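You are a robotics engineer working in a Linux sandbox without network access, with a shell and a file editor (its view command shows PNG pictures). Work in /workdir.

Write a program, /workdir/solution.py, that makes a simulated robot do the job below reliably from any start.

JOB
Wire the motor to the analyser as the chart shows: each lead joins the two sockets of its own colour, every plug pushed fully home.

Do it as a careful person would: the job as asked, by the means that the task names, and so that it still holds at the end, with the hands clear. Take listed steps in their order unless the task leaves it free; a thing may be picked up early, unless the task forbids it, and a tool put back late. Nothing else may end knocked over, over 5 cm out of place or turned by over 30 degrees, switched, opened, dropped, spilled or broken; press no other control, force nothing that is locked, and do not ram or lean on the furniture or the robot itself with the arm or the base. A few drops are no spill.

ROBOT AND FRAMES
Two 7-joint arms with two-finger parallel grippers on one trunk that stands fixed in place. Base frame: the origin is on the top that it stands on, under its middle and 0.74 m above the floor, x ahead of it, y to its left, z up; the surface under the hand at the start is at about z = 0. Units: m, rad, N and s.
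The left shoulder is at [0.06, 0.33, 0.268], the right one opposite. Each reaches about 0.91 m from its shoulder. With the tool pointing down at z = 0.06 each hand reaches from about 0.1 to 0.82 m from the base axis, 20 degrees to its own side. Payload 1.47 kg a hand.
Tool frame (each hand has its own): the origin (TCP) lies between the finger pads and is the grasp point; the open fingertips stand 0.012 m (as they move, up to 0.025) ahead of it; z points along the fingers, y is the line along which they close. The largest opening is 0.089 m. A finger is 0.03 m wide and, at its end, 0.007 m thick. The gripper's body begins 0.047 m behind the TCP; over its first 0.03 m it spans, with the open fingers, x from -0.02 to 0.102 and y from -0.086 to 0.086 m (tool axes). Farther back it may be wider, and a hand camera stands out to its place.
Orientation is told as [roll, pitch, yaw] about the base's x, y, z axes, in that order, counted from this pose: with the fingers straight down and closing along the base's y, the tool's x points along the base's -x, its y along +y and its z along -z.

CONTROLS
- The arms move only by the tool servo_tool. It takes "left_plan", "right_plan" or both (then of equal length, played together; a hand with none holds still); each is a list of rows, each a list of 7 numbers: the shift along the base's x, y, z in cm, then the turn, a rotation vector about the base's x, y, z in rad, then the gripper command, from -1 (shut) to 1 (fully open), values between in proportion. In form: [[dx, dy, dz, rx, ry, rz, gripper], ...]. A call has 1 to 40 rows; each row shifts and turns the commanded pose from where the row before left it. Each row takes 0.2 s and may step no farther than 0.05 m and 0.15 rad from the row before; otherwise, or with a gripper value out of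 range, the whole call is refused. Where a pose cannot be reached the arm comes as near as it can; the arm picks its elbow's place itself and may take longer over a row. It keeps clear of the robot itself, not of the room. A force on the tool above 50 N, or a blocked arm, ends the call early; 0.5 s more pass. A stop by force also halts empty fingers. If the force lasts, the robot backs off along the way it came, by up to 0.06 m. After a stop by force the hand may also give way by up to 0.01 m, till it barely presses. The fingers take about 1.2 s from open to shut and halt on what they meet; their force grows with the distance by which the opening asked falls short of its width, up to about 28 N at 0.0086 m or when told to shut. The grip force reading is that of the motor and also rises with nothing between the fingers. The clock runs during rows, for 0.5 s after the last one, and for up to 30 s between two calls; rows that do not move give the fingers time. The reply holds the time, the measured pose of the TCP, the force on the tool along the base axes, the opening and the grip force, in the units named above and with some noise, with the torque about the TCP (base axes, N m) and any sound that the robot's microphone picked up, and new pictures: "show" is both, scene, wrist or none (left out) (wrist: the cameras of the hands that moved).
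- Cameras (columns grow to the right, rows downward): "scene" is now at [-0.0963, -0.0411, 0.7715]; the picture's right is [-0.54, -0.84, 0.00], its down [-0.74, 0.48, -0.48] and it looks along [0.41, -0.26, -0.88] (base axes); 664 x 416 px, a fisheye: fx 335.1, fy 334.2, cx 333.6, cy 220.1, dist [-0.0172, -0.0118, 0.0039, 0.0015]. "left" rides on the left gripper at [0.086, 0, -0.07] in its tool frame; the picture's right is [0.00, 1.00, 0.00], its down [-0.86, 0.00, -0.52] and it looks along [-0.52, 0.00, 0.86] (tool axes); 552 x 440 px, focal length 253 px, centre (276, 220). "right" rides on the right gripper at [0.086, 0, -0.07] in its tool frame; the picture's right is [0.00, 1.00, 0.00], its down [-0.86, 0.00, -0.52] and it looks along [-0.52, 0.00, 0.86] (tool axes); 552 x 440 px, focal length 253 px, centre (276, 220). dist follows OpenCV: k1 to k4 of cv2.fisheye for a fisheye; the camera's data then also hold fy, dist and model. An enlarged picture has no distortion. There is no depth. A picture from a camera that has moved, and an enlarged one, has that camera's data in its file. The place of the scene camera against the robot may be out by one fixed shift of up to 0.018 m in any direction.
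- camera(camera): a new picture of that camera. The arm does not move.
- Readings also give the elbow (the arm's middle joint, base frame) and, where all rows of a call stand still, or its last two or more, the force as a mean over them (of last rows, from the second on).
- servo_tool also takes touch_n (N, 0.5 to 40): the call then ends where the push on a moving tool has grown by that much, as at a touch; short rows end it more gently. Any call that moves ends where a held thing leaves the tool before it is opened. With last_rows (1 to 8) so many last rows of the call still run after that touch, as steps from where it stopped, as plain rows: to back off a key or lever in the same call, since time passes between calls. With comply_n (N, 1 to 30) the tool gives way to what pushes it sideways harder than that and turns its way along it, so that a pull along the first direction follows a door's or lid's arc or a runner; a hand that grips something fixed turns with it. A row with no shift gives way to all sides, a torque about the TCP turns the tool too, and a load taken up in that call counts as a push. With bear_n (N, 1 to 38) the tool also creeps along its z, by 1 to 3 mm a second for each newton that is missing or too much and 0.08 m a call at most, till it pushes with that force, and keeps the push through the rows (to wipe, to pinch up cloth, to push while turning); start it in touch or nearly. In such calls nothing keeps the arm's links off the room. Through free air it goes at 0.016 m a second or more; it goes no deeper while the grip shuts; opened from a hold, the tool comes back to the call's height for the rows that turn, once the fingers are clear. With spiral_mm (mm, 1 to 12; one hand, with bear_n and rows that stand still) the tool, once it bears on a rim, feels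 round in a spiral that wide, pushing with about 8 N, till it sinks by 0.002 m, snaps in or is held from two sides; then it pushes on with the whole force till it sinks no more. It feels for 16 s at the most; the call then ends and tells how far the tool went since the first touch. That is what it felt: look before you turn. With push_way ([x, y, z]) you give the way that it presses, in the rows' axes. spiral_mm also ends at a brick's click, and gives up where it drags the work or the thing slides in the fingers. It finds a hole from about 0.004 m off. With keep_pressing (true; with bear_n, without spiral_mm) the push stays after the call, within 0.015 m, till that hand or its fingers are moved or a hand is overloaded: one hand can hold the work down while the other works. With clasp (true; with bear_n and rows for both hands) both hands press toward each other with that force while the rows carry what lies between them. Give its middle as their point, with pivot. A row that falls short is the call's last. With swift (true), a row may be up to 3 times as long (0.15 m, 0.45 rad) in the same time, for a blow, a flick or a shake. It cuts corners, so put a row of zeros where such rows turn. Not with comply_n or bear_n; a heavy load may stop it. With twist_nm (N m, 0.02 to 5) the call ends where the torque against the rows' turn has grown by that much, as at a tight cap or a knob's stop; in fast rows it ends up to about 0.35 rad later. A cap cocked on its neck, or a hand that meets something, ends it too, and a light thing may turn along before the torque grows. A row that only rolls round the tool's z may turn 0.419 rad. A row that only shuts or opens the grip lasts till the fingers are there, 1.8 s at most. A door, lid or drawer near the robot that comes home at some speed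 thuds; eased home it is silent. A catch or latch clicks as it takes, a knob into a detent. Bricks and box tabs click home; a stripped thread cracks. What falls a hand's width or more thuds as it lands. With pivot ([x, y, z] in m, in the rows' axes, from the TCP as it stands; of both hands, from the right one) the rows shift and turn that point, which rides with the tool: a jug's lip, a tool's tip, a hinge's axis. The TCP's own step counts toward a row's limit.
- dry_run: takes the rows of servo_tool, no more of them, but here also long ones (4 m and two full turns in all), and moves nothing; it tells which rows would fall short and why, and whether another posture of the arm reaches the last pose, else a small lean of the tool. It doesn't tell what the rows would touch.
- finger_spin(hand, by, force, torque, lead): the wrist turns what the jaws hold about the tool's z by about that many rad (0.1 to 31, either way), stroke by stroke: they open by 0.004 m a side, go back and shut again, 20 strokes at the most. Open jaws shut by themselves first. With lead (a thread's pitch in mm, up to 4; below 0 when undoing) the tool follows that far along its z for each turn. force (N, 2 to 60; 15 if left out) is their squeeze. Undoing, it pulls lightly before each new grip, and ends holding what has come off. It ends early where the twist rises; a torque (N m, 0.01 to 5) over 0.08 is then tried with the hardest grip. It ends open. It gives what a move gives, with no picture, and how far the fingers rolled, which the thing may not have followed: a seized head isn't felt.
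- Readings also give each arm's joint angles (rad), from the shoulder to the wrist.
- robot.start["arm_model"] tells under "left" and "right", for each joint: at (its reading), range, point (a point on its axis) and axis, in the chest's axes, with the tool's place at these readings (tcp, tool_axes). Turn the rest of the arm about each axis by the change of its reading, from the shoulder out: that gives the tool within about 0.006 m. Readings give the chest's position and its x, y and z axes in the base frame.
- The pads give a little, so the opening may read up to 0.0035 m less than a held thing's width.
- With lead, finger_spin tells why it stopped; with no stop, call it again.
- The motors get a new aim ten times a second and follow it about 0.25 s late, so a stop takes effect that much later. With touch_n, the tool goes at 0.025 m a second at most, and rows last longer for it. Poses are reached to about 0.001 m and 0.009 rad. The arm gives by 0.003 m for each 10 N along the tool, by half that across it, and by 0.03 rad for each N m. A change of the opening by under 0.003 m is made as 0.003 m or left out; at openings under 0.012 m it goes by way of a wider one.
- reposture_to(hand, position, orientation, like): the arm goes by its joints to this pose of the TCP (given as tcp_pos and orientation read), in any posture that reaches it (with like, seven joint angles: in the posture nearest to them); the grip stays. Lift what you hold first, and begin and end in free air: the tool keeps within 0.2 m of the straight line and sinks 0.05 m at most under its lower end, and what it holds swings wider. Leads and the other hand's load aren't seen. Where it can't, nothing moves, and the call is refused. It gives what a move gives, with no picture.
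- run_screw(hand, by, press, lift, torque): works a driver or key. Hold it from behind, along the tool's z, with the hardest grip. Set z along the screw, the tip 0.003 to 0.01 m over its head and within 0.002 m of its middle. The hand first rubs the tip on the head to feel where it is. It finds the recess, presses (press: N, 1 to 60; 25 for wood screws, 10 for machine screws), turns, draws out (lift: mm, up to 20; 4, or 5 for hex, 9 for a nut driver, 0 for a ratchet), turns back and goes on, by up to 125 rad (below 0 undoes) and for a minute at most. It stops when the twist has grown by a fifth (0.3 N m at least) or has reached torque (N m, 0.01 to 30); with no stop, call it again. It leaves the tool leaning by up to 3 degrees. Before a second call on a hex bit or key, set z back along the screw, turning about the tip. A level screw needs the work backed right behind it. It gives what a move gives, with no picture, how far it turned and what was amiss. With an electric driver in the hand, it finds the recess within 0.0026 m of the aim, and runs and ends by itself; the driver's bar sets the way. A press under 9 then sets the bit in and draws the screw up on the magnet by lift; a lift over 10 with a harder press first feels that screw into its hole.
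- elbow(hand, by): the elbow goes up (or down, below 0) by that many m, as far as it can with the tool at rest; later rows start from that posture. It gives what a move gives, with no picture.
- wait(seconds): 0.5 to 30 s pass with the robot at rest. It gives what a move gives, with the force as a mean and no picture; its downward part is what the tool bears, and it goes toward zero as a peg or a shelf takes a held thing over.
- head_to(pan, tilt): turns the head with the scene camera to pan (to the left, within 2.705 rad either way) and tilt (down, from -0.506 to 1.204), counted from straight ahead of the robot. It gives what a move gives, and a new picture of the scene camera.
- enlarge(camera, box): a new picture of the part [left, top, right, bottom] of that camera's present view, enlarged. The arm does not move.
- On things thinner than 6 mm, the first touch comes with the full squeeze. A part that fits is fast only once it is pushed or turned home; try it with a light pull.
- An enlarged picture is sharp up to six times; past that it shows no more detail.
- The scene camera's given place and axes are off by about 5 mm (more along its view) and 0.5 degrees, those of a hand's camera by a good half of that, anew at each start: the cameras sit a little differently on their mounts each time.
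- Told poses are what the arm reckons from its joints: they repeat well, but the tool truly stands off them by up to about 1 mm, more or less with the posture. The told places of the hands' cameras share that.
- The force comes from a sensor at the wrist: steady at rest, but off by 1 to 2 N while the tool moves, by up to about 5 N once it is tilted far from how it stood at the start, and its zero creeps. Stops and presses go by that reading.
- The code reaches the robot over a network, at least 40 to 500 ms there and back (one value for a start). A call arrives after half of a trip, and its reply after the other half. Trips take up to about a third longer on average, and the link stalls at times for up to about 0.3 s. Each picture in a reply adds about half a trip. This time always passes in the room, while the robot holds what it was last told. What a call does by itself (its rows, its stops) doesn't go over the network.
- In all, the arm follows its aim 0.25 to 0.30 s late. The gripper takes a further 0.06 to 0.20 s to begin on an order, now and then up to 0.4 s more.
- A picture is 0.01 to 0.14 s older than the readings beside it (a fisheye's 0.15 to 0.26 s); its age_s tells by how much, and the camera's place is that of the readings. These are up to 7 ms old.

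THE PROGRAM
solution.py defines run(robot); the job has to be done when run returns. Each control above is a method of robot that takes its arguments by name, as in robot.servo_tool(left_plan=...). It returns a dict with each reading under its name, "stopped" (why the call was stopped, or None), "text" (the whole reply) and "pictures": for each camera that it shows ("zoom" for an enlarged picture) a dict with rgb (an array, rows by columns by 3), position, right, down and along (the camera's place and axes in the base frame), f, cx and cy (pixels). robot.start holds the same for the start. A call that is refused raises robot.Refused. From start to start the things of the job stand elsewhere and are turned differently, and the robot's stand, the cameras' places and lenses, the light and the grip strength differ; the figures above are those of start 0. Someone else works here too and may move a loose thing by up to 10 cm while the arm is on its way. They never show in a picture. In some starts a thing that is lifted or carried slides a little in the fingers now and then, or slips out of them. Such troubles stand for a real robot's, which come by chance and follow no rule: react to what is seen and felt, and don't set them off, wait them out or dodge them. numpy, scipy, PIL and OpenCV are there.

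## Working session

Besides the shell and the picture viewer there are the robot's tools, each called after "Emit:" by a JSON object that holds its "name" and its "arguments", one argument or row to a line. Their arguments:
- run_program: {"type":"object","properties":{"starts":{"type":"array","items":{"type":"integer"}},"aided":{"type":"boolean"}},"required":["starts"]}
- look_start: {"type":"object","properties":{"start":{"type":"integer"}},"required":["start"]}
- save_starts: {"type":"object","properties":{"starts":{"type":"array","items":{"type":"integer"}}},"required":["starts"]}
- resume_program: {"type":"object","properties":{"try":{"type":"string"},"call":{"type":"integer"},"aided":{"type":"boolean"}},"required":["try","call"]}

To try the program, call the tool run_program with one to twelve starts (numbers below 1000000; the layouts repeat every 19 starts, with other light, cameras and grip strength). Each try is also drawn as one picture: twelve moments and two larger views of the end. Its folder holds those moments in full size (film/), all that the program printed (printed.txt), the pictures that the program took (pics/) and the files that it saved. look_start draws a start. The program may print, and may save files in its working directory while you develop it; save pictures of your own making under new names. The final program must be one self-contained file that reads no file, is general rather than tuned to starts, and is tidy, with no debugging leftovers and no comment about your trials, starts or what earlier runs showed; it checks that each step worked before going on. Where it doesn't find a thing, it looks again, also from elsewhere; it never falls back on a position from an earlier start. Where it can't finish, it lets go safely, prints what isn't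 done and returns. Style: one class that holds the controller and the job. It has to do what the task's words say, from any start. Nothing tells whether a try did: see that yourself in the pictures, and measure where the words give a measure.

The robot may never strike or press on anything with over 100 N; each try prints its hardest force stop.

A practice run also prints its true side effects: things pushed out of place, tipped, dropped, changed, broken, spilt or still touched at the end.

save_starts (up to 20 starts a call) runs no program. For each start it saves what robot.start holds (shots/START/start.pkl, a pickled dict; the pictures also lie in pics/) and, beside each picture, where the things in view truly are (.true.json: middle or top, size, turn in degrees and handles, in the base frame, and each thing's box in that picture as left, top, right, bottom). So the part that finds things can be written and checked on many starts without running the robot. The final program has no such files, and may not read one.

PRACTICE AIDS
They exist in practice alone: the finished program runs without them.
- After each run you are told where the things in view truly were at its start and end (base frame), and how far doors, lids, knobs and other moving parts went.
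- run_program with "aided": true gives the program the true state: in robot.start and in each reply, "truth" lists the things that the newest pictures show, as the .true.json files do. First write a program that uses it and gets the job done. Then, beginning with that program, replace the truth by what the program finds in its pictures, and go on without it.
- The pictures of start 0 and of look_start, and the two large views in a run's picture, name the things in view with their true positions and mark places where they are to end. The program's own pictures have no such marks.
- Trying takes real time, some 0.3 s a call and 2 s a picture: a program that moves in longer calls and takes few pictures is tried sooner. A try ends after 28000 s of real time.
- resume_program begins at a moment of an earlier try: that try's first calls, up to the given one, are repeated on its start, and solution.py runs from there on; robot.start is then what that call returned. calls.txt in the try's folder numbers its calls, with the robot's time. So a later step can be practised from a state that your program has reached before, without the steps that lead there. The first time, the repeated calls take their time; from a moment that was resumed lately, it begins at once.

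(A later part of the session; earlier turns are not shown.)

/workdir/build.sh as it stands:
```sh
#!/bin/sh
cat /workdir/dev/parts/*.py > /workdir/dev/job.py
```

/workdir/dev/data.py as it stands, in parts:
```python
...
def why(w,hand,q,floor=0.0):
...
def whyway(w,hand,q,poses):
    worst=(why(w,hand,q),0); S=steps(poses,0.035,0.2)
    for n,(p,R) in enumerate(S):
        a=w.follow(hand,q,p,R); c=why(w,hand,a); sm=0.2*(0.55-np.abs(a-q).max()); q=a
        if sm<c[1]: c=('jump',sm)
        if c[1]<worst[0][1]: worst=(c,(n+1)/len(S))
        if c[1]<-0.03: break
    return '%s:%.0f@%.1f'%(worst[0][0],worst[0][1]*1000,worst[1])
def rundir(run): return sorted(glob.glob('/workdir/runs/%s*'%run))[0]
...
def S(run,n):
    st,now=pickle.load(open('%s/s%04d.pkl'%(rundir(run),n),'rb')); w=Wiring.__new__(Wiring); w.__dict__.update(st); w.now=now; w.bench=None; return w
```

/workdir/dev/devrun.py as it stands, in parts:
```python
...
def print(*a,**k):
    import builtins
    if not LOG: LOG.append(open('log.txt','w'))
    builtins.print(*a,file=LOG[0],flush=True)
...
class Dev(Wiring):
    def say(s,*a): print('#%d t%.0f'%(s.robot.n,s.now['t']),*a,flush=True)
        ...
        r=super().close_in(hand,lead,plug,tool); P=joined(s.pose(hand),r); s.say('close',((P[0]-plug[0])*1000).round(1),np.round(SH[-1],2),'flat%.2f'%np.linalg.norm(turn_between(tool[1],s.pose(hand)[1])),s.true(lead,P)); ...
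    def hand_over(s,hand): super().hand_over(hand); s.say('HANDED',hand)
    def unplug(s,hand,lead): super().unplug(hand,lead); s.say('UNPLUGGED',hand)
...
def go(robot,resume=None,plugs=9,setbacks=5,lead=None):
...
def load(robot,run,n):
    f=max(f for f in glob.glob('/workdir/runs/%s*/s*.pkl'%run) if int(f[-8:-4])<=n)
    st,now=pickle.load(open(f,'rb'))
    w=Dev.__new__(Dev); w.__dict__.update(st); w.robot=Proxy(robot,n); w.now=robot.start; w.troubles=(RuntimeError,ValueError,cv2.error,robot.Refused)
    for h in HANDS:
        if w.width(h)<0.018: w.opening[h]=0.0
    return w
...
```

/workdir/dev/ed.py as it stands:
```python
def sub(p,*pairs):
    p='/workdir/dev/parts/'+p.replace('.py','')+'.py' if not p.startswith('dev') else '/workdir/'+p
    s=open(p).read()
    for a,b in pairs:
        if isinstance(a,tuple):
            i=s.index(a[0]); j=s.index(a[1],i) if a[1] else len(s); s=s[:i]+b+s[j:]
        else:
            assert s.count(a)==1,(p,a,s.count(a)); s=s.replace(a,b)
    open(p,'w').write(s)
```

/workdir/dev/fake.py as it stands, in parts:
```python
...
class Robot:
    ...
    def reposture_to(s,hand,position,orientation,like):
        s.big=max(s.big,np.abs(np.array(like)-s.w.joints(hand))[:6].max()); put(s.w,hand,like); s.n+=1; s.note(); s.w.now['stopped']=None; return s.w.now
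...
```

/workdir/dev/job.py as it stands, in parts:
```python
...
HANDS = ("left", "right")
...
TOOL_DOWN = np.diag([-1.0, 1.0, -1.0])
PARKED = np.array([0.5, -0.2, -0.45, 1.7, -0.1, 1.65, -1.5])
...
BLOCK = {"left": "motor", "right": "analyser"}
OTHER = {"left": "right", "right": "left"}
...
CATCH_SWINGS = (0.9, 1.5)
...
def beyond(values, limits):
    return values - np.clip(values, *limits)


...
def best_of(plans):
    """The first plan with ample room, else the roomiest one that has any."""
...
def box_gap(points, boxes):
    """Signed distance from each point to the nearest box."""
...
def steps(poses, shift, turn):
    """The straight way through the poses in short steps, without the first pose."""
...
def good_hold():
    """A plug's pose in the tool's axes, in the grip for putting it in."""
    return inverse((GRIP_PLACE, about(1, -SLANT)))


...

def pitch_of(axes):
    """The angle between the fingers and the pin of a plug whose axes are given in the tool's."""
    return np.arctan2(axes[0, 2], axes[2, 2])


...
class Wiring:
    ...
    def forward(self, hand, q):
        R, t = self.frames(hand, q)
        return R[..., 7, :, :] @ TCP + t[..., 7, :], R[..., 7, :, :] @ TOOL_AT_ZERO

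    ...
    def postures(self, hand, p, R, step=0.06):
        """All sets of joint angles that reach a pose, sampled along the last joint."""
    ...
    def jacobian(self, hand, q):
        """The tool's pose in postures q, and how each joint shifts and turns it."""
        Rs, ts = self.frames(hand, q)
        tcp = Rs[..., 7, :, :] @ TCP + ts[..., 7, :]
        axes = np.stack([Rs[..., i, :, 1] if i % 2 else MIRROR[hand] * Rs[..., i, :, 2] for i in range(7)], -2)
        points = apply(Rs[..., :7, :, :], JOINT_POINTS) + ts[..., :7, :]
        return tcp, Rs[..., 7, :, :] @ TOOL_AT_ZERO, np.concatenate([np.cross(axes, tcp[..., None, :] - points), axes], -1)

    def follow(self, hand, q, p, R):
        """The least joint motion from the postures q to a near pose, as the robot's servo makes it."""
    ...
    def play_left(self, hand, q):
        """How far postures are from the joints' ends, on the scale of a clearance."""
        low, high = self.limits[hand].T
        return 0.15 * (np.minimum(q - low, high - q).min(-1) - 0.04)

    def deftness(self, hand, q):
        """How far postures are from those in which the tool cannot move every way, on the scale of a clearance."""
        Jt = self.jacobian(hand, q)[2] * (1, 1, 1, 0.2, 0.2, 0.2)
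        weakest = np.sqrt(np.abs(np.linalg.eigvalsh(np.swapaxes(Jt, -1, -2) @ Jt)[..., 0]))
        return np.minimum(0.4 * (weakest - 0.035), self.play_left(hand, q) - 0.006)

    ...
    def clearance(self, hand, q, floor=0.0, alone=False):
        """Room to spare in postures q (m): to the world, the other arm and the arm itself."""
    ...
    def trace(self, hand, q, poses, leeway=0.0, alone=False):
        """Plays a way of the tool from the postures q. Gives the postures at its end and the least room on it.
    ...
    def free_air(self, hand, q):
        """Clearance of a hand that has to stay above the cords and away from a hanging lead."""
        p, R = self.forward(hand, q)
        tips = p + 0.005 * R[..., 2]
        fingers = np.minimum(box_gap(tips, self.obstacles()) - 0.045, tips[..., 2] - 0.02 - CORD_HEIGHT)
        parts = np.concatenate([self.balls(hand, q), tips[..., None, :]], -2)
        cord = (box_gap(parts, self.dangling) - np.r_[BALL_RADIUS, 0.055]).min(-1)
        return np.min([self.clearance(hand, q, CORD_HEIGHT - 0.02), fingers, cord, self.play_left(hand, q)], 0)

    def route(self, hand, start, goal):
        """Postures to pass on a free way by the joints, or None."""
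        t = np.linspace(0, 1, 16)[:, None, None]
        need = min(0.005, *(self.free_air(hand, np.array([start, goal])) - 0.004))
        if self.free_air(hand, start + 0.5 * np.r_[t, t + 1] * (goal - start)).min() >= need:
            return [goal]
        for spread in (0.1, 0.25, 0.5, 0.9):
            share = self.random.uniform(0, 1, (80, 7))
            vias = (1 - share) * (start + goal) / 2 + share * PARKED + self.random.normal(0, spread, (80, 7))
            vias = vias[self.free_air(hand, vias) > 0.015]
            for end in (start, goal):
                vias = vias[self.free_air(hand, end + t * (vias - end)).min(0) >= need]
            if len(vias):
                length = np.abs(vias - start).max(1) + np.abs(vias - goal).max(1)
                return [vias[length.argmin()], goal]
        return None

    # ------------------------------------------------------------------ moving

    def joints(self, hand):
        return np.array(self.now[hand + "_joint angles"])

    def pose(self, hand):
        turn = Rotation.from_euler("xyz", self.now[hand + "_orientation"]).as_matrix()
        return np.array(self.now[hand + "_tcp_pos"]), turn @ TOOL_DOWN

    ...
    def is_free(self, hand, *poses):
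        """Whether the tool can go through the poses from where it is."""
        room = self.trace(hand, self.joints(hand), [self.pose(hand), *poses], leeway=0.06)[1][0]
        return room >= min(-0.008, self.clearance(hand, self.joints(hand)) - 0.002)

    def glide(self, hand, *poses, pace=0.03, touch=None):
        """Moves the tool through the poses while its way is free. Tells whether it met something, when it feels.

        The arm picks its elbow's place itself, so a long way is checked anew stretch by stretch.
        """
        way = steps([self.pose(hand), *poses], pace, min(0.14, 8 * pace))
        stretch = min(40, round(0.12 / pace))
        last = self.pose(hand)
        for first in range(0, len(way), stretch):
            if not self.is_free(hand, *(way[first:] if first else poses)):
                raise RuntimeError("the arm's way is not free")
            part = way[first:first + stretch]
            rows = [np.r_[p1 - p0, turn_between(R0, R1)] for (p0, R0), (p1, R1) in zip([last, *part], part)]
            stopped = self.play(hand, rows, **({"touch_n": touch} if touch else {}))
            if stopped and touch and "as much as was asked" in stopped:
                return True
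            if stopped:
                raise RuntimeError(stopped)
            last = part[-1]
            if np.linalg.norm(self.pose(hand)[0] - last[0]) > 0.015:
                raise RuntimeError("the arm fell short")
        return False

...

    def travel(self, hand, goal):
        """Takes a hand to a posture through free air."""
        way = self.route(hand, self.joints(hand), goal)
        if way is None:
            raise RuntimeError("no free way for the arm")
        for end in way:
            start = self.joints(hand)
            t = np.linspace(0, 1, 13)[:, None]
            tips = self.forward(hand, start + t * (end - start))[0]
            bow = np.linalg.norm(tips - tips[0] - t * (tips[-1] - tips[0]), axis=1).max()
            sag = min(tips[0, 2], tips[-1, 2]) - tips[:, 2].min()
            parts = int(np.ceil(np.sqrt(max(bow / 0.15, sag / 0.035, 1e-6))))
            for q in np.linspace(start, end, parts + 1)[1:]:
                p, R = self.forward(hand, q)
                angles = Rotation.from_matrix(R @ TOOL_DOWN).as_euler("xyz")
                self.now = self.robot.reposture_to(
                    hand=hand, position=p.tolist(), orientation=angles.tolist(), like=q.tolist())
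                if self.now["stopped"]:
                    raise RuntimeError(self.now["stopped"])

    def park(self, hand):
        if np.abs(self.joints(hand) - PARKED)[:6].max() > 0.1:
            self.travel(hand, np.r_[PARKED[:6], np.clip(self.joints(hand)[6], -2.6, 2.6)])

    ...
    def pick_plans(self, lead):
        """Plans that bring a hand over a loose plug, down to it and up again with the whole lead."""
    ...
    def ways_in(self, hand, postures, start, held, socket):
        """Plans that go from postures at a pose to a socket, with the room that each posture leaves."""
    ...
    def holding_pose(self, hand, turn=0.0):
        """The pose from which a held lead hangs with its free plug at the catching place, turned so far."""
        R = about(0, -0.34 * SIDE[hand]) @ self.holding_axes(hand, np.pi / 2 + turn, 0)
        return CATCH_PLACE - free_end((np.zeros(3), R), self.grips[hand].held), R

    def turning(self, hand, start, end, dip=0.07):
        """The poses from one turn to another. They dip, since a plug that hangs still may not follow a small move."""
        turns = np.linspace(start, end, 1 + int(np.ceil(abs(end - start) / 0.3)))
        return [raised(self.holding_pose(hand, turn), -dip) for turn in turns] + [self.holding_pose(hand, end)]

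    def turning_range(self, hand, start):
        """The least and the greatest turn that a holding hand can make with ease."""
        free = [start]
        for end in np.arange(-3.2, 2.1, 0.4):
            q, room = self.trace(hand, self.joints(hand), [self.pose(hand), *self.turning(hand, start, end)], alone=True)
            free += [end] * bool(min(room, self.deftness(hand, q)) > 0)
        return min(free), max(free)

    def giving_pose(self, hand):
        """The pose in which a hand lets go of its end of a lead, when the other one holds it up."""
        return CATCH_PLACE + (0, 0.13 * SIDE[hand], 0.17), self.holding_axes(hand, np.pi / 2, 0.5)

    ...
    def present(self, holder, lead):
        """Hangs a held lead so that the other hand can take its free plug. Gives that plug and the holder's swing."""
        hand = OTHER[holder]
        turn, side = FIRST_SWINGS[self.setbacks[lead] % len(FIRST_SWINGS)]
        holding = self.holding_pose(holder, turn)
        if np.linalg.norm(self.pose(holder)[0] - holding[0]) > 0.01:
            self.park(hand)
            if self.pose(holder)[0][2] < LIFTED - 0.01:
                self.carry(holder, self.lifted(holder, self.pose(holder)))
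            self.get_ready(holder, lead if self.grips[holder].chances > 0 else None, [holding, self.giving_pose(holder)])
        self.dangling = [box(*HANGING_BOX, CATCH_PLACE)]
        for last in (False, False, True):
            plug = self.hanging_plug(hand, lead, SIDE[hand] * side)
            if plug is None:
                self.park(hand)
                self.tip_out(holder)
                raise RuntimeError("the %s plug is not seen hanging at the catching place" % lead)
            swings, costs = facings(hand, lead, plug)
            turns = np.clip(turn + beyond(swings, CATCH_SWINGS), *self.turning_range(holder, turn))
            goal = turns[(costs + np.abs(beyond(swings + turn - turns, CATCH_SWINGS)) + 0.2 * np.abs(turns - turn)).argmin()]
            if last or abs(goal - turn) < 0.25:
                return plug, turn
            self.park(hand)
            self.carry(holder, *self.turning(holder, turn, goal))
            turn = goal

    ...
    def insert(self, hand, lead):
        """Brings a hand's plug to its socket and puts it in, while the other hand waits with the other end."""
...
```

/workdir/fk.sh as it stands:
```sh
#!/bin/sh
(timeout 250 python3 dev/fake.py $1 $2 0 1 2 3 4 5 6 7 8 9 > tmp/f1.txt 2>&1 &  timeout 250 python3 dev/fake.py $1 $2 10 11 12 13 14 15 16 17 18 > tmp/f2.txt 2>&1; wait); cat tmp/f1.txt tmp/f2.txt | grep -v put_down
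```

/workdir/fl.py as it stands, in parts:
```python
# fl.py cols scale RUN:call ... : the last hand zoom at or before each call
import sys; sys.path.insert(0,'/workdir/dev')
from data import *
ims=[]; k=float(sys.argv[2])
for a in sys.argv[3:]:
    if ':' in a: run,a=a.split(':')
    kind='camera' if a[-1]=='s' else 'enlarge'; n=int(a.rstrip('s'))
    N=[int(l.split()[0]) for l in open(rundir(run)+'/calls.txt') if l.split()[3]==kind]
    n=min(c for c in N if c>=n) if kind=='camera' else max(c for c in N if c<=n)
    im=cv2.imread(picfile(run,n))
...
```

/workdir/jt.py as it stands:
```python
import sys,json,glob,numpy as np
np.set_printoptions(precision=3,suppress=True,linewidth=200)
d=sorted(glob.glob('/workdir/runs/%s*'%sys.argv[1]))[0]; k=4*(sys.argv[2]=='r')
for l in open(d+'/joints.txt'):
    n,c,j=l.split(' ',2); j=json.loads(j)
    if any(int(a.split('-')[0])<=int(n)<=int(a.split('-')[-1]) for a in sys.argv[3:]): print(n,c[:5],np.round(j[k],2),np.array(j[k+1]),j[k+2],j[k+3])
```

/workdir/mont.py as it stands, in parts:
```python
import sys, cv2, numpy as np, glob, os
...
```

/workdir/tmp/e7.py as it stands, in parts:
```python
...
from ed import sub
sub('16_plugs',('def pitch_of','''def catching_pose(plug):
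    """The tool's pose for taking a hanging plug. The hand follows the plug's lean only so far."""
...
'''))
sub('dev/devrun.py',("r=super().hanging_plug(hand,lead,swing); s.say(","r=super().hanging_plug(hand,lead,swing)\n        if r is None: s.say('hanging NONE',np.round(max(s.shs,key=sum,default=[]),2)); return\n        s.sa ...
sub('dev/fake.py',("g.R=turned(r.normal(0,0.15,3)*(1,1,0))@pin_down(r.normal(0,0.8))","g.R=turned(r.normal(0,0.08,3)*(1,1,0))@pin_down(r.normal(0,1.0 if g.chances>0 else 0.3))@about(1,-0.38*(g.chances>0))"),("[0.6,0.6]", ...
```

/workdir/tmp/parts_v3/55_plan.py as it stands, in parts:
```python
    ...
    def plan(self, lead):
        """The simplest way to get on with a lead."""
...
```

View /workdir/tmp/m.png

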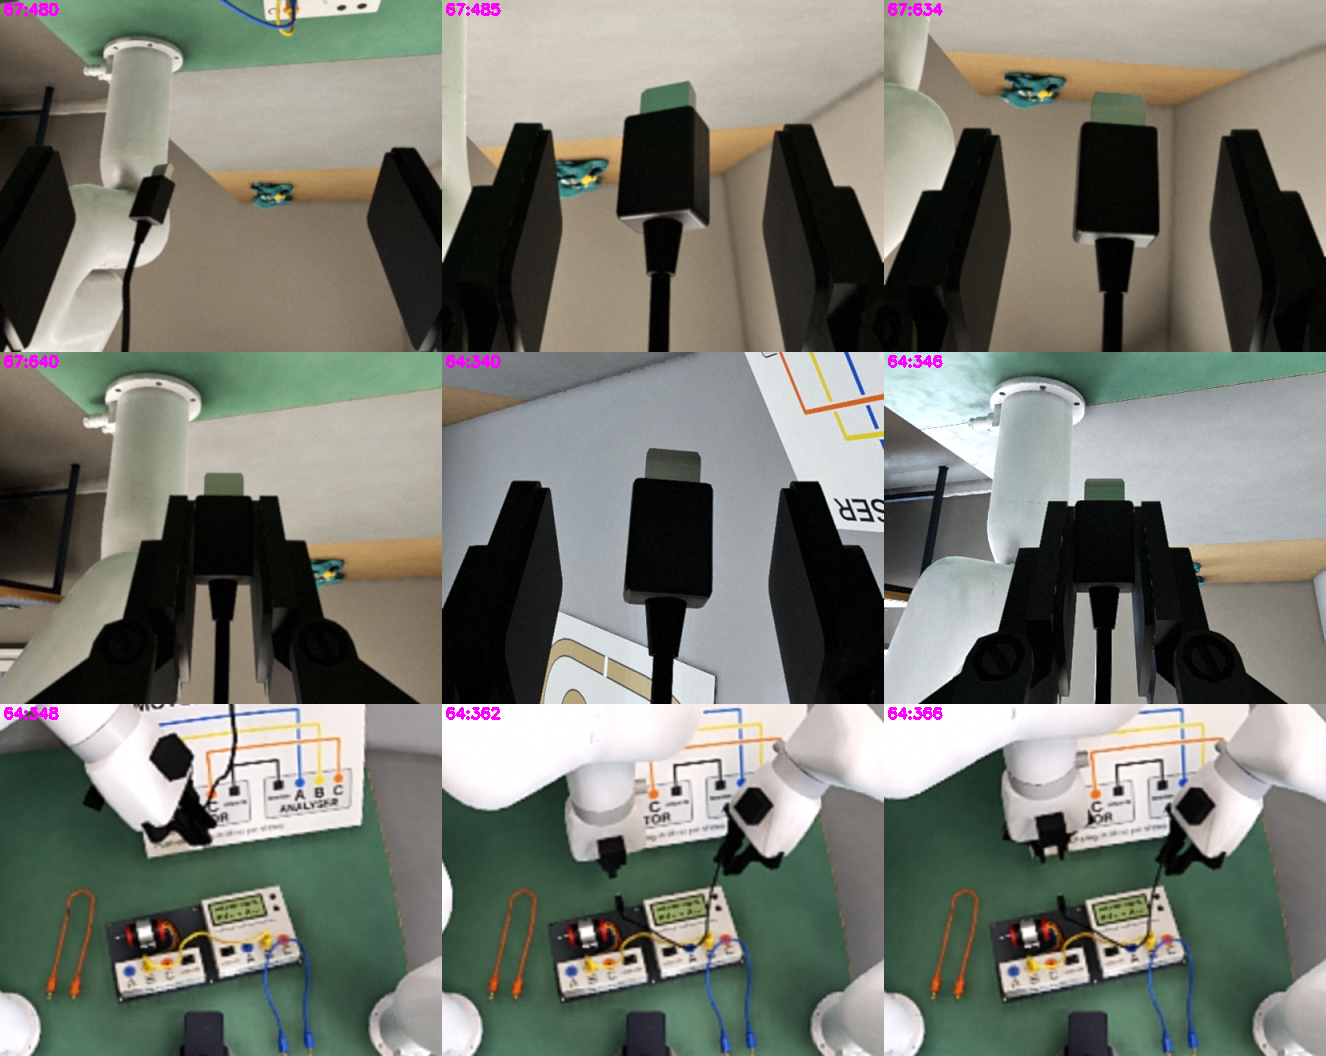

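```bash
cd /workdir; cat > tmp/t54.py <<'E'
import sys; sys.path.insert(0,'/workdir/dev')
from data import *
import collections
for run,n,h in (('050_start67',457,'right'),('050_start64',292,'right'),('048_start61',258,'left')):
    w=S(run,n); o=OTHER[h]; w.now[o+'_joint angles']=PARKED; q=w.joints(h); print(run,q.round(2),w.limits[h].T.round(2).tolist() if n==457 else '')
    for end in (0.4,0.8,1.2,1.6):
        way=[w.pose(h),*w.turning(h,0,end)]; e,room=w.trace(h,q,way,alone=True)
        P=w.postures(h,*w.holding_pose(h,0),step=0.1); E,rooms=w.trace(h,P,[w.holding_pose(h,0),*w.turning(h,0,end)],alone=True); rooms=np.minimum(rooms,w.deftness(h,E))
        G,r2=w.trace(h,P,[w.holding_pose(h,0),w.giving_pose(h)]); pl=best_of(w.ways_in(h,G,w.giving_pose(h),good_hold(),('black',BLOCK[h]))); ok=np.min([rooms,r2,pl.rooms,w.free_air(h,P)],0)
        print('  ',end,'%.3f %.3f'%(room[0],w.deftness(h,e)[0]),whyway(w,h,q,way),e[0].round(2),'any',(rooms>0).sum(),(ok>0).sum(),P[ok.argmax()].round(2))
E
python3 tmp/t54.py
cat > tmp/t55.py <<'E'
import sys; sys.path.insert(0,'/workdir/dev')
from data import *
w=S('050_start68',680); plan=best_of(islice(w.pick_plans('orange'),6)); h=plan.hand
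print(h,w.joints(h).round(2),plan.start.round(2),plan.room,w.free_air(h,np.array([w.joints(h),plan.start])),plan.plug[0])
t=np.linspace(0,1,11)[:,None]; Q=w.joints(h)+t*(plan.start-w.joints(h)); print([why(w,h,q)[0]+':%.0f'%(1000*w.free_air(h,q)) for q in Q])
print([w.route(h,w.joints(h),plan.start) is not None for _ in range(5)])
for p in islice(w.pick_plans('orange'),8): print(p.hand,np.round(p.manner,2),p.start.round(2),'%.3f'%p.room,w.route(p.hand,w.joints(p.hand),p.start) is not None)
E
python3 tmp/t55.py
```

```text
050_start67 [ 0.39 -0.45  0.2   1.51  0.39  1.85  2.29] [[-3.05, -2.02, -3.05, -0.05, -3.05, -1.66, -3.05], [3.05, 2.06, 3.05, 3.16, 3.05, 3.11, 3.05]]
   0.4 0.042 0.020 q7:42@1.0 [ 0.29 -0.51  0.31  1.53  0.45  1.88  2.74] any 16 9 [ 2.59  0.64 -2.6   1.45  0.8   2.13  1.95]
   0.8 -0.022 -0.028 q7:-22@1.0 [ 0.18 -0.51  0.42  1.49  0.51  1.88  3.16] any 10 3 [ 2.59  0.64 -2.6   1.45  0.8   2.13  1.95]
   1.2 -0.046 -0.052 q7:-46@0.7 [ 0.13 -0.66  0.47  1.79  0.58  1.73  3.32] any 6 0 [-0.79 -0.72  0.55  1.43  0.93  2.25  1.85]
   1.6 -0.048 -0.054 q7:-48@0.6 [ 0.12 -0.66  0.48  1.79  0.58  1.73  3.34] any 6 0 [-1.02 -0.82  0.52  1.4   1.08  2.41  1.75]
050_start64 [ 0.77 -0.44 -0.01  1.53  0.24  1.8   2.42] 
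   0.4 0.021 0.015 q7:21@1.0 [ 0.68 -0.48  0.12  1.55  0.3   1.81  2.87] any 16 9 [ 0.54 -0.44  0.12  1.52  0.33  1.83  2.35]
   0.8 -0.033 -0.039 q7:-33@0.8 [ 0.58 -0.6   0.24  1.84  0.37  1.62  3.24] any 10 3 [-0.31 -0.57  0.49  1.47  0.67  2.03  2.05]
   1.2 -0.048 -0.054 q7:-48@0.7 [ 0.55 -0.59  0.27  1.83  0.38  1.62  3.34] any 6 0 [ 2.36  0.72 -2.59  1.43  0.93  2.25  1.85]
   1.6 -0.033 -0.039 q7:-33@0.5 [ 0.58 -0.6   0.24  1.84  0.37  1.62  3.24] any 6 0 [ 2.13  0.82 -2.62  1.4   1.07  2.4   1.75]
048_start61 [ 0.03 -0.49  0.37  1.5   0.52  1.92  2.17] 
   0.4 0.063 0.020 q7:63@1.0 [-0.06 -0.58  0.44  1.51  0.61  1.97  2.6 ] any 16 5 [ 0.24 -0.46  0.28  1.51  0.44  1.88  2.25]
   0.8 -0.001 -0.007 q7:-1@1.0 [-0.18 -0.6   0.53  1.47  0.69  1.99  3.02] any 10 1 [-0.31 -0.57  0.49  1.48  0.67  2.03  2.05]
   1.2 -0.044 -0.050 q7:-44@0.8 [-0.26 -0.79  0.59  1.74  0.79  1.89  3.31] any 6 0 [-0.78 -0.72  0.55  1.43  0.93  2.25  1.85]
   1.6 -0.044 -0.050 q7:-44@0.6 [-0.26 -0.79  0.59  1.74  0.79  1.89  3.31] any 6 0 [-1.02 -0.82  0.52  1.41  1.07  2.4   1.75]
left [ 0.45 -0.2  -0.41  1.7  -0.1   1.65  0.76] [ 2.52  1.51 -2.39  2.74  0.74  2.16 -0.11] 0.008343033810993581 [0.0363 0.0153] [0.1303 0.1871 0.0081]
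['wall4:36', 'wall4:57', 'wall6:48', 'wall6:4', 'chart6:-16', 'chart6:-20', 'post3:-14', 'post3:-22', 'post3:-29', 'post3:-14', 'post4:15']
[False, True, False, True, True]
left [ 0.   -0.35  0.03] [ 2.52  1.51 -2.39  2.74  0.74  2.16 -0.11] 0.008 False
right [ 0.   -0.35  0.03] [1.05 0.37 0.27 1.65 0.21 1.31 0.98] 0.012 True
left [ 0.   -0.35  0.02] [ 2.52  1.51 -2.39  2.74  0.74  2.16 -0.11] 0.008 True
right [ 0.   -0.35  0.02] [1.05 0.37 0.27 1.65 0.21 1.31 0.98] 0.012 True
right [3.14 0.7  0.03] [ 1.05  0.58  0.13  1.4   0.47  1.62 -2.3 ] 0.011 True
left [ 3.14 -0.7   0.03] [ 2.75 -1.15 -0.56  2.85 -0.73  2.06 -0.33] 0.005 False
left [ 0.   -0.7   0.03] [-0.27 -0.74  0.55  2.69  0.55  1.82  0.22] 0.005 True
right [ 0.   -0.7   0.03] [1.1  0.57 0.07 1.4  0.5  1.63 0.82] 0.005 True
```

```bash
cd /workdir; grep -h "refused repos" runs/*/log.txt | sed -E "s/it found no way there; nothing moved//; s/'//g" | cut -c1-330; cat > tmp/t56.py <<'E'
import json,glob,numpy as np
# biggest accepted moves while holding
out=[]
for f in glob.glob('/workdir/runs/0[45]*/joints.txt'):
    last=None
    for l in open(f):
        n,c,j=l.split(' ',2); j=json.loads(j)
        if last and c=='reposture_to':
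            for k in (0,4):
                d=np.abs(np.array(j[k])-last[k])
                if d.max()>0.01 and j[k+3]<0.018: out.append((d[6],d[:6].max(),f[14:25],n))
        last=j
out.sort(reverse=True); print(len(out)); print([('%.1f %.1f'%o[:2]) for o in out[:25]])
E
python3 tmp/t56.py
```

```text
   #73 refused reposture_to  {hand: left, position: [0.234, 0.039, 0.547], orientation: [0.0, -0.5, -0.611], like: [-0.412, -1.017, 0.497, 1.767, 0.731, 1.78, 2.846]} [[0.478, -0.497, 0.038, 1.707, 0.452, 1.663, 2.194], [0.463, -0.195, -0.421, 1.698, -0.091, 1.651, 2.084]]
   #94 refused reposture_to  {hand: right, position: [0.112, -0.361, 0.813], orientation: [2.697, 0.917, -0.234], like: [0.739, -1.632, -0.058, 2.273, -0.876, 0.43, 0.21]} [[-0.291, -0.955, 0.492, 1.785, 0.661, 1.716, 2.845], [0.768, -0.161, -0.391, 1.754, 0.541, 1.656, 1.401]]
   #586 refused reposture_to  {hand: right, position: [0.25, -0.196, 0.483], orientation: [3.142, 1.027, 1.571], like: [1.429, -1.653, -1.354, 2.699, -2.284, -0.657, 1.086]} [[2.164, 0.607, -2.454, 1.101, 0.967, 2.384, 1.943], [0.862, -0.826, -0.883, 2.215, -1.049, 0.391, 0.916]]
   #587 refused reposture_to  {hand: right, position: [0.194, -0.187, 0.483], orientation: [3.142, 1.027, 1.279], like: [1.014, -1.9, -1.263, 3.042, -2.281, -0.378, 1.146]} [[2.164, 0.607, -2.454, 1.101, 0.967, 2.384, 1.943], [0.862, -0.826, -0.883, 2.215, -1.049, 0.391, 0.916]]
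   #589 refused reposture_to  {hand: right, position: [0.388, -0.138, 0.483], orientation: [-3.142, 1.027, 2.356], like: [2.052, -1.757, -1.283, 2.117, 0.458, 1.22, -1.374]} [[2.164, 0.607, -2.454, 1.101, 0.967, 2.384, 1.943], [1.442, -1.267, -1.086, 2.173, -0.257, 0.791, -0.257]]
   #600 refused reposture_to  {hand: left, position: [0.3, 0.08, 0.62], orientation: [-0.0, 1.3, 1.572], like: [2.137, 0.876, -2.764, 2.075, 1.785, 2.268, -1.374]} [[2.164, 0.614, -2.463, 1.107, 0.967, 2.384, 1.937], [0.45, -0.197, -0.412, 1.702, -0.089, 1.648, 1.585]]
   #601 refused reposture_to  {hand: left, position: [0.46, 0.154, 0.445], orientation: [0.329, 0.093, 2.773], like: [0.773, -0.171, -0.478, 1.634, 0.256, 1.591, -0.072]} [[2.164, 0.614, -2.463, 1.107, 0.967, 2.384, 1.937], [0.45, -0.197, -0.412, 1.702, -0.089, 1.648, 1.585]]
   #602 refused reposture_to  {hand: left, position: [0.3, 0.08, 0.62], orientation: [-0.0, 1.3, 1.242], like: [1.931, 0.692, -2.535, 1.883, 1.862, 2.537, -1.494]} [[2.164, 0.614, -2.463, 1.107, 0.967, 2.384, 1.937], [0.45, -0.197, -0.412, 1.702, -0.089, 1.648, 1.585]]
   #626 refused reposture_to  {hand: left, position: [0.3, 0.08, 0.62], orientation: [-0.0, 1.3, 1.572], like: [2.137, 0.876, -2.764, 2.075, 1.785, 2.268, -1.374]} [[2.211, 0.679, -2.536, 1.152, 0.963, 2.368, 2.136], [0.478, -0.194, -0.435, 1.693, -0.091, 1.655, 1.354]]
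   #627 refused reposture_to  {hand: left, position: [0.511, 0.238, 0.446], orientation: [0.254, 0.106, 3.015], like: [1.205, -0.193, -0.994, 1.57, 0.082, 1.552, 0.073]} [[2.211, 0.679, -2.536, 1.152, 0.963, 2.368, 2.136], [0.478, -0.194, -0.435, 1.693, -0.091, 1.655, 1.354]]
   #628 refused reposture_to  {hand: left, position: [0.3, 0.08, 0.62], orientation: [-0.0, 1.3, 1.242], like: [1.931, 0.692, -2.535, 1.883, 1.862, 2.537, -1.494]} [[2.211, 0.679, -2.536, 1.152, 0.963, 2.368, 2.136], [0.478, -0.194, -0.435, 1.693, -0.091, 1.655, 1.354]]
   #652 refused reposture_to  {hand: left, position: [0.3, 0.08, 0.62], orientation: [-0.0, 1.3, 1.572], like: [2.137, 0.876, -2.764, 2.075, 1.785, 2.268, -1.374]} [[2.039, 0.557, -2.354, 1.014, 1.009, 2.435, 1.751], [0.459, -0.195, -0.417, 1.698, -0.093, 1.651, 1.979]]
   #653 refused reposture_to  {hand: left, position: [0.431, 0.136, 0.507], orientation: [0.574, 0.283, 2.582], like: [0.957, -0.263, -0.673, 1.6, 0.464, 1.642, -0.29]} [[2.039, 0.557, -2.354, 1.014, 1.009, 2.435, 1.751], [0.459, -0.195, -0.417, 1.698, -0.093, 1.651, 1.979]]
   #654 refused reposture_to  {hand: left, position: [0.3, 0.08, 0.62], orientation: [-0.0, 1.3, 1.242], like: [1.931, 0.692, -2.535, 1.883, 1.862, 2.537, -1.494]} [[2.039, 0.557, -2.354, 1.014, 1.009, 2.435, 1.751], [0.459, -0.195, -0.417, 1.698, -0.093, 1.651, 1.979]]
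   #678 refused reposture_to  {hand: left, position: [0.3, 0.08, 0.62], orientation: [-0.0, 1.3, 1.572], like: [2.137, 0.876, -2.764, 2.075, 1.785, 2.268, -1.374]} [[2.161, 0.609, -2.454, 1.1, 0.969, 2.388, 1.941], [0.461, -0.195, -0.417, 1.7, -0.093, 1.649, 1.676]]
   #679 refused reposture_to  {hand: left, position: [0.441, 0.083, 0.518], orientation: [0.549, -0.707, -2.739], like: [1.445, 0.147, -1.474, 1.398, 1.013, 1.988, 0.869]} [[2.161, 0.609, -2.454, 1.1, 0.969, 2.388, 1.941], [0.461, -0.195, -0.417, 1.7, -0.093, 1.649, 1.676]]
   #680 refused reposture_to  {hand: left, position: [0.3, 0.08, 0.62], orientation: [-0.0, 1.3, 1.242], like: [1.931, 0.692, -2.535, 1.883, 1.862, 2.537, -1.494]} [[2.161, 0.609, -2.454, 1.1, 0.969, 2.388, 1.941], [0.461, -0.195, -0.417, 1.7, -0.093, 1.649, 1.676]]
   #239 refused reposture_to  {hand: left, position: [0.25, 0.054, 0.599], orientation: [-0.0, -0.34, -1.571], like: [0.368, -0.354, 0.234, 1.331, 0.386, 1.931, 2.346]} [[1.127, 0.283, 0.07, 1.126, -0.017, 1.731, -1.396], [0.511, -0.197, -0.461, 1.696, -0.101, 1.655, 0.469]]
77
['5.3 0.7', '5.3 0.7', '5.1 0.7', '5.1 0.4', '5.0 0.6', '4.9 0.6', '4.9 0.7', '4.8 0.5', '4.8 0.4', '4.8 0.4', '4.8 0.8', '4.7 0.6', '4.7 0.8', '4.6 0.4', '4.6 0.8', '4.5 0.7', '4.5 0.6', '4.5 0.6', '4.5 0.3', '4.5 0.6', '4.3 0.6', '4.3 0.7', '4.2 0.7', '4.0 0.7', '3.5 0.7']
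```

```bash
cd /workdir; cat >> dev/data.py <<'E'
def SN(run,n):
    "state of the last dump with the joints of call n"
    d=rundir(run); w=S(run,max(s for s in (int(f[-8:-4]) for f in glob.glob(d+'/s*.pkl')) if s<=n)); w.now=dict(w.now)
    j=[json.loads(l.split(' ',2)[2]) for l in open(d+'/joints.txt') if int(l.split()[0])<=n][-1]
    for k,h in enumerate(HANDS):
        q=np.array(j[4*k]); p,R=w.forward(h,q); w.now[h+'_joint angles']=q; w.now[h+'_tcp_pos']=j[4*k+1]; w.now[h+'_orientation']=Rotation.from_matrix(R@TOOL_DOWN).as_euler('xyz'); w.now[h+'_width']=j[4*k+3]
    return w
E
cat > tmp/t57.py <<'E'
import sys; sys.path.insert(0,'/workdir/dev')
from data import *
w=S('050_start68',855); h='left'; g=w.grips[h]
plans=list(w.ways_in(h,w.joints(h)[None],w.pose(h),g.held,('orange','motor'))); print([round(p.room,3) for p in plans])
plan=best_of(plans) or max(plans,key=lambda p:p.room)
w=SN('050_start68',868); print(w.pose(h)[0],[p for p,R in plan.way]); q=w.joints(h)
for p,R in steps([w.pose(h),*plan.way],0.035,0.2):
    q=w.follow(h,q,p,R); print(q.round(2),'%.4f'%np.linalg.norm(w.forward(h,q)[0]-p),why(w,h,q),'%.3f'%w.deftness(h,q))
for r in sorted(glob.glob('runs/04[8]*'))+sorted(glob.glob('runs/050*')):
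    w=S(r[5:],int(sorted(glob.glob(r+'/s*.pkl'))[1][-8:-4])); print(r[5:],'wall %.3f %.3f far %.3f'%(box_gap(np.array([0,0,0.3]),w.room[4:5]),box_gap(np.array([0.3,0,0.3]),w.room[4:5]),box_gap(np.array([0,0,0.3]),w.room[3:4])),end='; ')
E
python3 tmp/t57.py; python3 jt.py 050_start68 l 860-868;  python3 jt.py 050_start64 l 716-728
```

```text
[np.float64(-0.006), np.float64(-0.37)]
[0.2998 0.0195 0.2706] [array([0.3003, 0.0194, 0.27  ]), array([0.3003, 0.0194, 0.1106]), array([0.1964, 0.0408, 0.1053])]
[-0.3  -0.44  1.    2.11  0.42  1.41  0.33] 0.0000 ('arm', np.float64(0.07627451442607626)) 0.016
[-0.31 -0.43  1.04  2.18  0.43  1.31  0.33] 0.0000 ('arm', np.float64(0.07309735782378997)) 0.015
[-0.33 -0.39  1.1   2.25  0.43  1.21  0.34] 0.0000 ('arm', np.float64(0.06934598388528387)) 0.013
[-0.37 -0.34  1.18  2.31  0.42  1.11  0.35] 0.0000 ('arm', np.float64(0.0666762209456867)) 0.010
[-0.44 -0.27  1.28  2.36  0.39  0.99  0.38] 0.0001 ('chart7', np.float64(0.06364914030212224)) 0.005
[-0.6  -0.14  1.48  2.4   0.28  0.86  0.47] 0.0008 ('chart7', np.float64(0.05267355843807046)) -0.005
[-0.65 -0.07  1.53  2.39  0.26  0.96  0.5 ] 0.0004 ('rig7', np.float64(0.06181850586052085)) -0.010
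[-0.67 -0.11  1.54  2.37  0.38  1.07  0.42] 0.0079 ('rig7', np.float64(0.06493429781333068)) -0.008
[-0.99 -0.15  1.85  2.36  0.46  1.19  0.36] 0.0017 ('plug7', np.float64(0.04786909978333951)) -0.000
[-1.06 -0.22  1.92  2.34  0.56  1.32  0.3 ] 0.0000 ('plug7', np.float64(0.03151374514365779)) 0.004
048_start57 wall 0.532 0.532 far 0.788; 048_start59 wall 0.536 0.536 far 0.788; 048_start61 wall 0.548 0.548 far 0.796; 048_start62 wall 0.584 0.584 far 0.736; 050_start58 wall 0.540 0.540 far 0.736; 050_start64 wall 0.592 0.592 far 0.688; 050_start67 wall 0.532 0.532 far 0.796; 050_start68 wall 0.536 0.536 far 0.688; 050_start70 wall 0.536 0.536 far 0.792; 860 servo [-0.33 -0.58  0.86  2.22  0.78  1.5   0.83] [0.277 0.015 0.28 ] [-0.7, 0.3, -0.4] 0.0135
861 servo [-0.32 -0.48  0.94  2.14  0.58  1.46  0.58] [0.288 0.017 0.275] [-0.6, 0.0, -0.4] 0.0135
862 servo [-0.32 -0.48  0.94  2.14  0.58  1.46  0.58] [0.288 0.017 0.275] [-0.2, -0.1, -0.2] 0.0135
863 servo [-0.3  -0.45  1.    2.11  0.42  1.41  0.34] [0.3   0.019 0.271] [-0.4, -0.1, -0.5] 0.0135
864 servo [-0.3  -0.45  1.    2.11  0.42  1.41  0.34] [0.3   0.019 0.271] [0.0, -0.2, -0.3] 0.0135
865 servo [-0.3  -0.45  1.    2.11  0.42  1.41  0.34] [0.3   0.019 0.271] [-0.2, -0.5, -0.4] 0.0135
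866 servo [-0.3  -0.45  1.    2.11  0.42  1.41  0.34] [0.3   0.019 0.271] [0.0, -0.1, -0.3] 0.0135
867 servo [-0.3  -0.45  1.    2.11  0.42  1.41  0.34] [0.3   0.019 0.271] [-0.3, -0.3, -0.5] 0.0135
868 servo [-0.3  -0.45  1.    2.11  0.42  1.41  0.34] [0.3   0.019 0.271] [-0.2, -0.1, -0.1] 0.0135
717 wait [ 0.65 -0.43  0.05  1.52  0.29  1.82  2.39] [0.25  0.062 0.571] [0.7, 0.5, 0.4] 0.0137
719 servo [ 0.64 -0.56  0.04  1.76  0.31  1.7   2.33] [0.246 0.07  0.528] [0.9, 0.4, 0.4] 0.0137
720 servo [ 0.65 -0.67  0.04  1.98  0.32  1.58  2.29] [0.242 0.076 0.485] [0.6, 0.4, 0.4] 0.0137
721 servo [ 0.65 -0.67  0.04  1.98  0.32  1.58  2.29] [0.242 0.076 0.485] [0.7, 0.3, 0.4] 0.0137
722 servo [ 0.65 -0.67  0.04  1.98  0.32  1.58  2.29] [0.242 0.076 0.485] [0.7, 0.4, 0.3] 0.0137
723 servo [ 0.65 -0.76  0.02  2.16  0.35  1.49  2.23] [0.238 0.084 0.441] [0.7, 0.4, 0.5] 0.0137
724 servo [ 0.65 -0.76  0.02  2.16  0.35  1.49  2.23] [0.238 0.084 0.442] [0.8, 0.3, 0.4] 0.0137
725 servo [ 0.65 -0.76  0.02  2.16  0.35  1.49  2.23] [0.238 0.084 0.442] [0.7, 0.3, 0.5] 0.0137
726 servo [ 0.65 -0.85  0.01  2.35  0.36  1.39  2.19] [0.235 0.091 0.399] [0.9, 0.5, 0.5] 0.0137
727 servo [ 0.66 -0.93 -0.01  2.51  0.38  1.3   2.13] [0.231 0.098 0.356] [0.7, 0.4, 0.6] 0.0137
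728 servo [ 0.65 -1.   -0.01  2.66  0.4   1.22  2.08] [0.227 0.105 0.313] [0.8, 0.3, 0.7] 0.0137
```

```bash
cd /workdir; python3 - <<'E'
import sys; sys.path.insert(0,'dev')
from ed import sub
sub('30_arm',(("        if self.free_air(hand, start + 0.5","    # ------------------------------------------------------------------ moving"),'''
        def linked(a, b):
            return self.free_air(hand, a + t * (b - a)).min(0) >= need

        if linked(np.array([start, goal]), (start + goal) / 2).all():
            return [goal]
        for spread in (0.1, 0.25, 0.5, 0.5, 0.9, 0.9):
            share = self.random.uniform(0, 1, (80, 7))
            vias = (1 - share) * (start + goal) / 2 + share * PARKED + self.random.normal(0, spread, (80, 7))
            vias = vias[self.free_air(hand, vias) > 0.015]
            ways = np.array([(start, a, b, goal) for a, b in product(vias[linked(start, vias)], vias[linked(goal, vias)])])
            if len(ways):
                legs = np.abs(np.diff(ways, axis=1)).max(-1)
                ways = ways[np.argsort(legs.sum(1) + 10 * (legs[:, 1] > 0))[:80]]
                for _, first, last, _ in ways[linked(ways[:, 1], ways[:, 2])]:
                    return [first] * (first != last).any().item() + [last, goal]
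        return None

'''),
("""    def glide(self, hand, *poses, pace""",'''    def swing_elbow(self, hand, *poses):
        """Swings the arm, with the tool at rest, to the posture that leaves most room on a way."""
        here, drift = self.pose(hand), np.array([[1.0], [-1.0]])
        chain = [np.tile(self.joints(hand), (2, 1))]
        for _ in range(16):
            idle = np.linalg.svd(self.jacobian(hand, chain[-1])[2])[0][..., -1]
            drift = idle * np.sign((idle * drift).sum(-1, keepdims=True))
            chain.append(self.follow(hand, chain[-1] + 0.12 * drift, *here))
        chain = np.array(chain)
        passed = np.minimum.accumulate(np.minimum(self.clearance(hand, chain), self.play_left(hand, chain)))
        rooms = self.trace(hand, chain.reshape(-1, 7), [here, *poses])[1].reshape(-1, 2)
        worth = np.minimum(rooms, 0.012) - 0.0003 * np.arange(len(chain))[:, None] - 10 * (passed < np.minimum(passed[0], 0))
        far, way = np.unravel_index(worth.argmax(), worth.shape)
        for q in chain[far:0:-3, way][::-1]:
            self.reposture(hand, q)

    def glide(self, hand, *poses, pace'''),
("""            if not self.is_free(hand, *(way[first:] if first else poses)):
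                raise RuntimeError("the arm's way is not free")
""","""            rest = way[first:] if first else poses
            if not self.is_free(hand, *rest):
                self.swing_elbow(hand, *rest)
                if not self.is_free(hand, *rest):
                    raise RuntimeError("the arm's way is not free")
"""),
(("                p, R = self.forward(hand, q)\n                angles","    def park("),'''                self.reposture(hand, q)

'''),
("    def travel(self",'''    def reposture(self, hand, q, halvings=2):
        """Goes straight to a posture by the joints; in shorter legs if that is refused."""
        p, R = self.forward(hand, q)
        angles = Rotation.from_matrix(R @ TOOL_DOWN).as_euler("xyz")
        try:
            self.now = self.robot.reposture_to(hand=hand, position=p.tolist(), orientation=angles.tolist(), like=q.tolist())
        except self.robot.Refused:
            if not halvings:
                raise
            self.reposture(hand, (self.joints(hand) + q) / 2, halvings - 1)
            self.reposture(hand, q, halvings - 1)
        if self.now["stopped"]:
            raise RuntimeError(self.now["stopped"])

    def travel(self'''))
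sub('16_plugs',("def pitch_of(",'''def awkwardness(swings):
    """What counts against catching with these swings."""
    outside = np.abs(beyond(swings, CATCH_SWINGS))
    return outside + 10 * np.maximum(outside - 0.25, 0)


def pitch_of('''))
sub('58_lead',("np.abs(beyond(swings + turn - turns, CATCH_SWINGS))","awkwardness(swings + turn - turns)"))
sub('55_plan',("np.arange(-3.2, 2.1, 0.4)","(-3.2, -2.6, -2.0, -1.4, -0.8, 0.2, 0.4, 0.6, 0.8, 1.2)"))
sub('dev/devrun.py',("    def hand_over(s","    def swing_elbow(s,h,*a): q=s.joints(h); super().swing_elbow(h,*a); s.say('SWUNG',h,q.round(2),s.joints(h).round(2))\n    def hand_over(s"))
E
./build.sh; python3 tmp/t55.py | tail -9; for s in 1 2; do ./fk.sh $s 0 | grep -B1 "^  "; done; python3 fl.py 3 0.6 050_start68:783 785 788 792 794 797 802 804 807 818s 827 832
```

```text
[True, True, False, True, True]
left [ 0.   -0.35  0.03] [ 2.52  1.51 -2.39  2.74  0.74  2.16 -0.11] 0.008 True
right [ 0.   -0.35  0.03] [1.05 0.37 0.27 1.65 0.21 1.31 0.98] 0.012 True
left [ 0.   -0.35  0.02] [ 2.52  1.51 -2.39  2.74  0.74  2.16 -0.11] 0.008 True
right [ 0.   -0.35  0.02] [1.05 0.37 0.27 1.65 0.21 1.31 0.98] 0.012 True
right [3.14 0.7  0.03] [ 1.05  0.58  0.13  1.4   0.47  1.62 -2.3 ] 0.011 True
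left [ 3.14 -0.7   0.03] [ 2.75 -1.15 -0.56  2.85 -0.73  2.06 -0.33] 0.005 False
left [ 0.   -0.7   0.03] [-0.27 -0.74  0.55  2.69  0.55  1.82  0.22] 0.005 True
right [ 0.   -0.7   0.03] [1.1  0.57 0.07 1.4  0.5  1.63 0.82] 0.005 True
4 in 8 calls 425 far 0.296 big 1.3 10s
     1 bla:the black plug is caught ask[catch]
--
17 in 8 calls 380 far 0.303 big 2.0 9s
     1 bla:the black plug is caught ask[catch]
18 in 8 calls 394 far 0.300 big 2.0 10s
     1 bla:the black plug is caught ask[catch]
5 in 8 calls 339 far 0.311 big 2.0 8s
     1 bla:the arm fell short[together] r q6:-18@1.0
--
14 in 8 calls 416 far 0.301 big 1.6 10s
     1 bla:the black plug is caught ask[catch]
--
18 in 8 calls 438 far 0.305 big 1.5 11s
     1 bla:the black plug is caught ask[catch]
```

View /workdir/tmp/m.png

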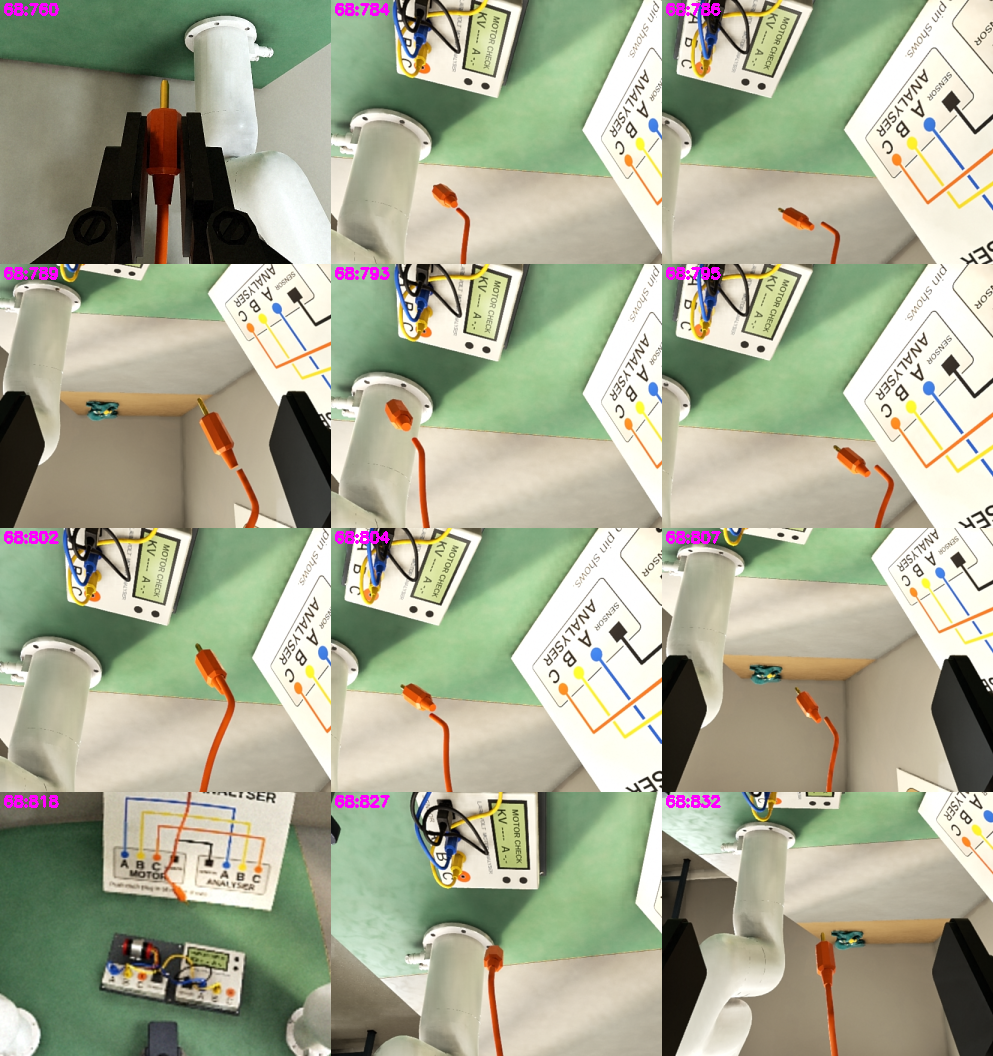

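```bash
cd /workdir; cat > solution.py <<'E'
import sys; sys.path.insert(0,'/workdir/dev'); import devrun
def run(robot):
    devrun.go(robot,resume=devrun.which(robot),lead=devrun.LEAD[0],setbacks=3,plugs=0)
E
cat >> dev/devrun.py <<'E'
LEAD=[None]
def which(robot):
    "finds the run and call that a resumed robot stands at"
    q=np.r_[robot.start['left_joint angles'],robot.start['right_joint angles']]; best=[]
    for f in sorted(glob.glob('/workdir/runs/*/log.txt'))[-40:]:
        for l in open(f):
            a=l.split()
            if len(a)>2 and a[2]=='==' and abs(float(a[1][1:])-robot.start['t'])<3:
                now=pickle.load(open(f[:-7]+'s%04d.pkl'%int(a[0][1:]),'rb'))[1]
                best.append((np.abs(q-np.r_[now['left_joint angles'],now['right_joint angles']]).max()+0.01*abs(now['t']-robot.start['t']),f.split('/')[-2],int(a[0][1:]),(a[3:] or [None])[0]))
    _,run,n,LEAD[0]=min(best,key=lambda b:b[0]); print('resuming',run,n); return run,n
E
```

```text
(no output)
```

Emit:
{"name": "resume_program", "arguments": {
  "try": "050_start67",
  "call": 457,
  "aided": true
}}

```text
start 67: the program ran to its end; ended at 1232 s after 225 calls; force stops 0; side effects: sensor lead is still touched; picture: runs/051_start67/film.png
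truly, at the start (base frame, m): blue phase lead middle [0.273, -0.223, 0.005]; blue phase plug middle [0.168, -0.226, 0.006], turned 87.0 degrees; yellow phase lead middle [0.364, 0.288, 0.003]; yellow phase plug middle [0.26, 0.317, 0.006], turned 85.0 degrees; yellow phase plug middle [0.256, 0.275, 0.006], turned 85.0 degrees; orange phase lead middle [0.291, 0.161, 0.003]; orange phase plug middle [0.184, 0.143, 0.006], turned 110.0 degrees; orange phase plug middle [0.199, 0.104, 0.006], turned 110.0 degrees; sensor lead middle [0.323, -0.251, 0.003]; sensor plug middle [0.218, -0.266, 0.006], turned 109.0 degrees; sensor plug middle [0.232, -0.305, 0.006], turned 109.0 degrees; wiring chart middle [0.619, 0.051, 0.133], turned -93.0 degrees; motor test rig middle [0.335, -0.047, 0.027], turned -91.0 degrees
truly, at the end (base frame, m): blue phase lead middle [0.249, -0.024, 0.091]; blue phase plug middle [0.298, -0.111, 0.054], turned -94.0 degrees; blue phase plug middle [0.301, 0.077, 0.055], turned -6.0 degrees; yellow phase lead middle [0.316, -0.049, 0.074]; yellow phase plug middle [0.3, 0.047, 0.055], turned -44.0 degrees; yellow phase plug middle [0.297, -0.141, 0.055], turned -93.0 degrees; orange phase lead middle [0.291, 0.161, 0.003]; orange phase plug middle [0.184, 0.143, 0.006], turned 110.0 degrees; orange phase plug middle [0.199, 0.104, 0.006], turned 110.0 degrees; sensor lead middle [0.263, -0.001, 0.448]; sensor plug middle [0.303, 0.009, 0.557], turned -110.0 degrees; sensor plug middle [0.245, 0.001, 0.279], turned 146.0 degrees; motor test rig middle [0.335, -0.048, 0.027], turned -91.0 degrees; wiring chart middle [0.619, 0.051, 0.133], turned -93.0 degrees
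```

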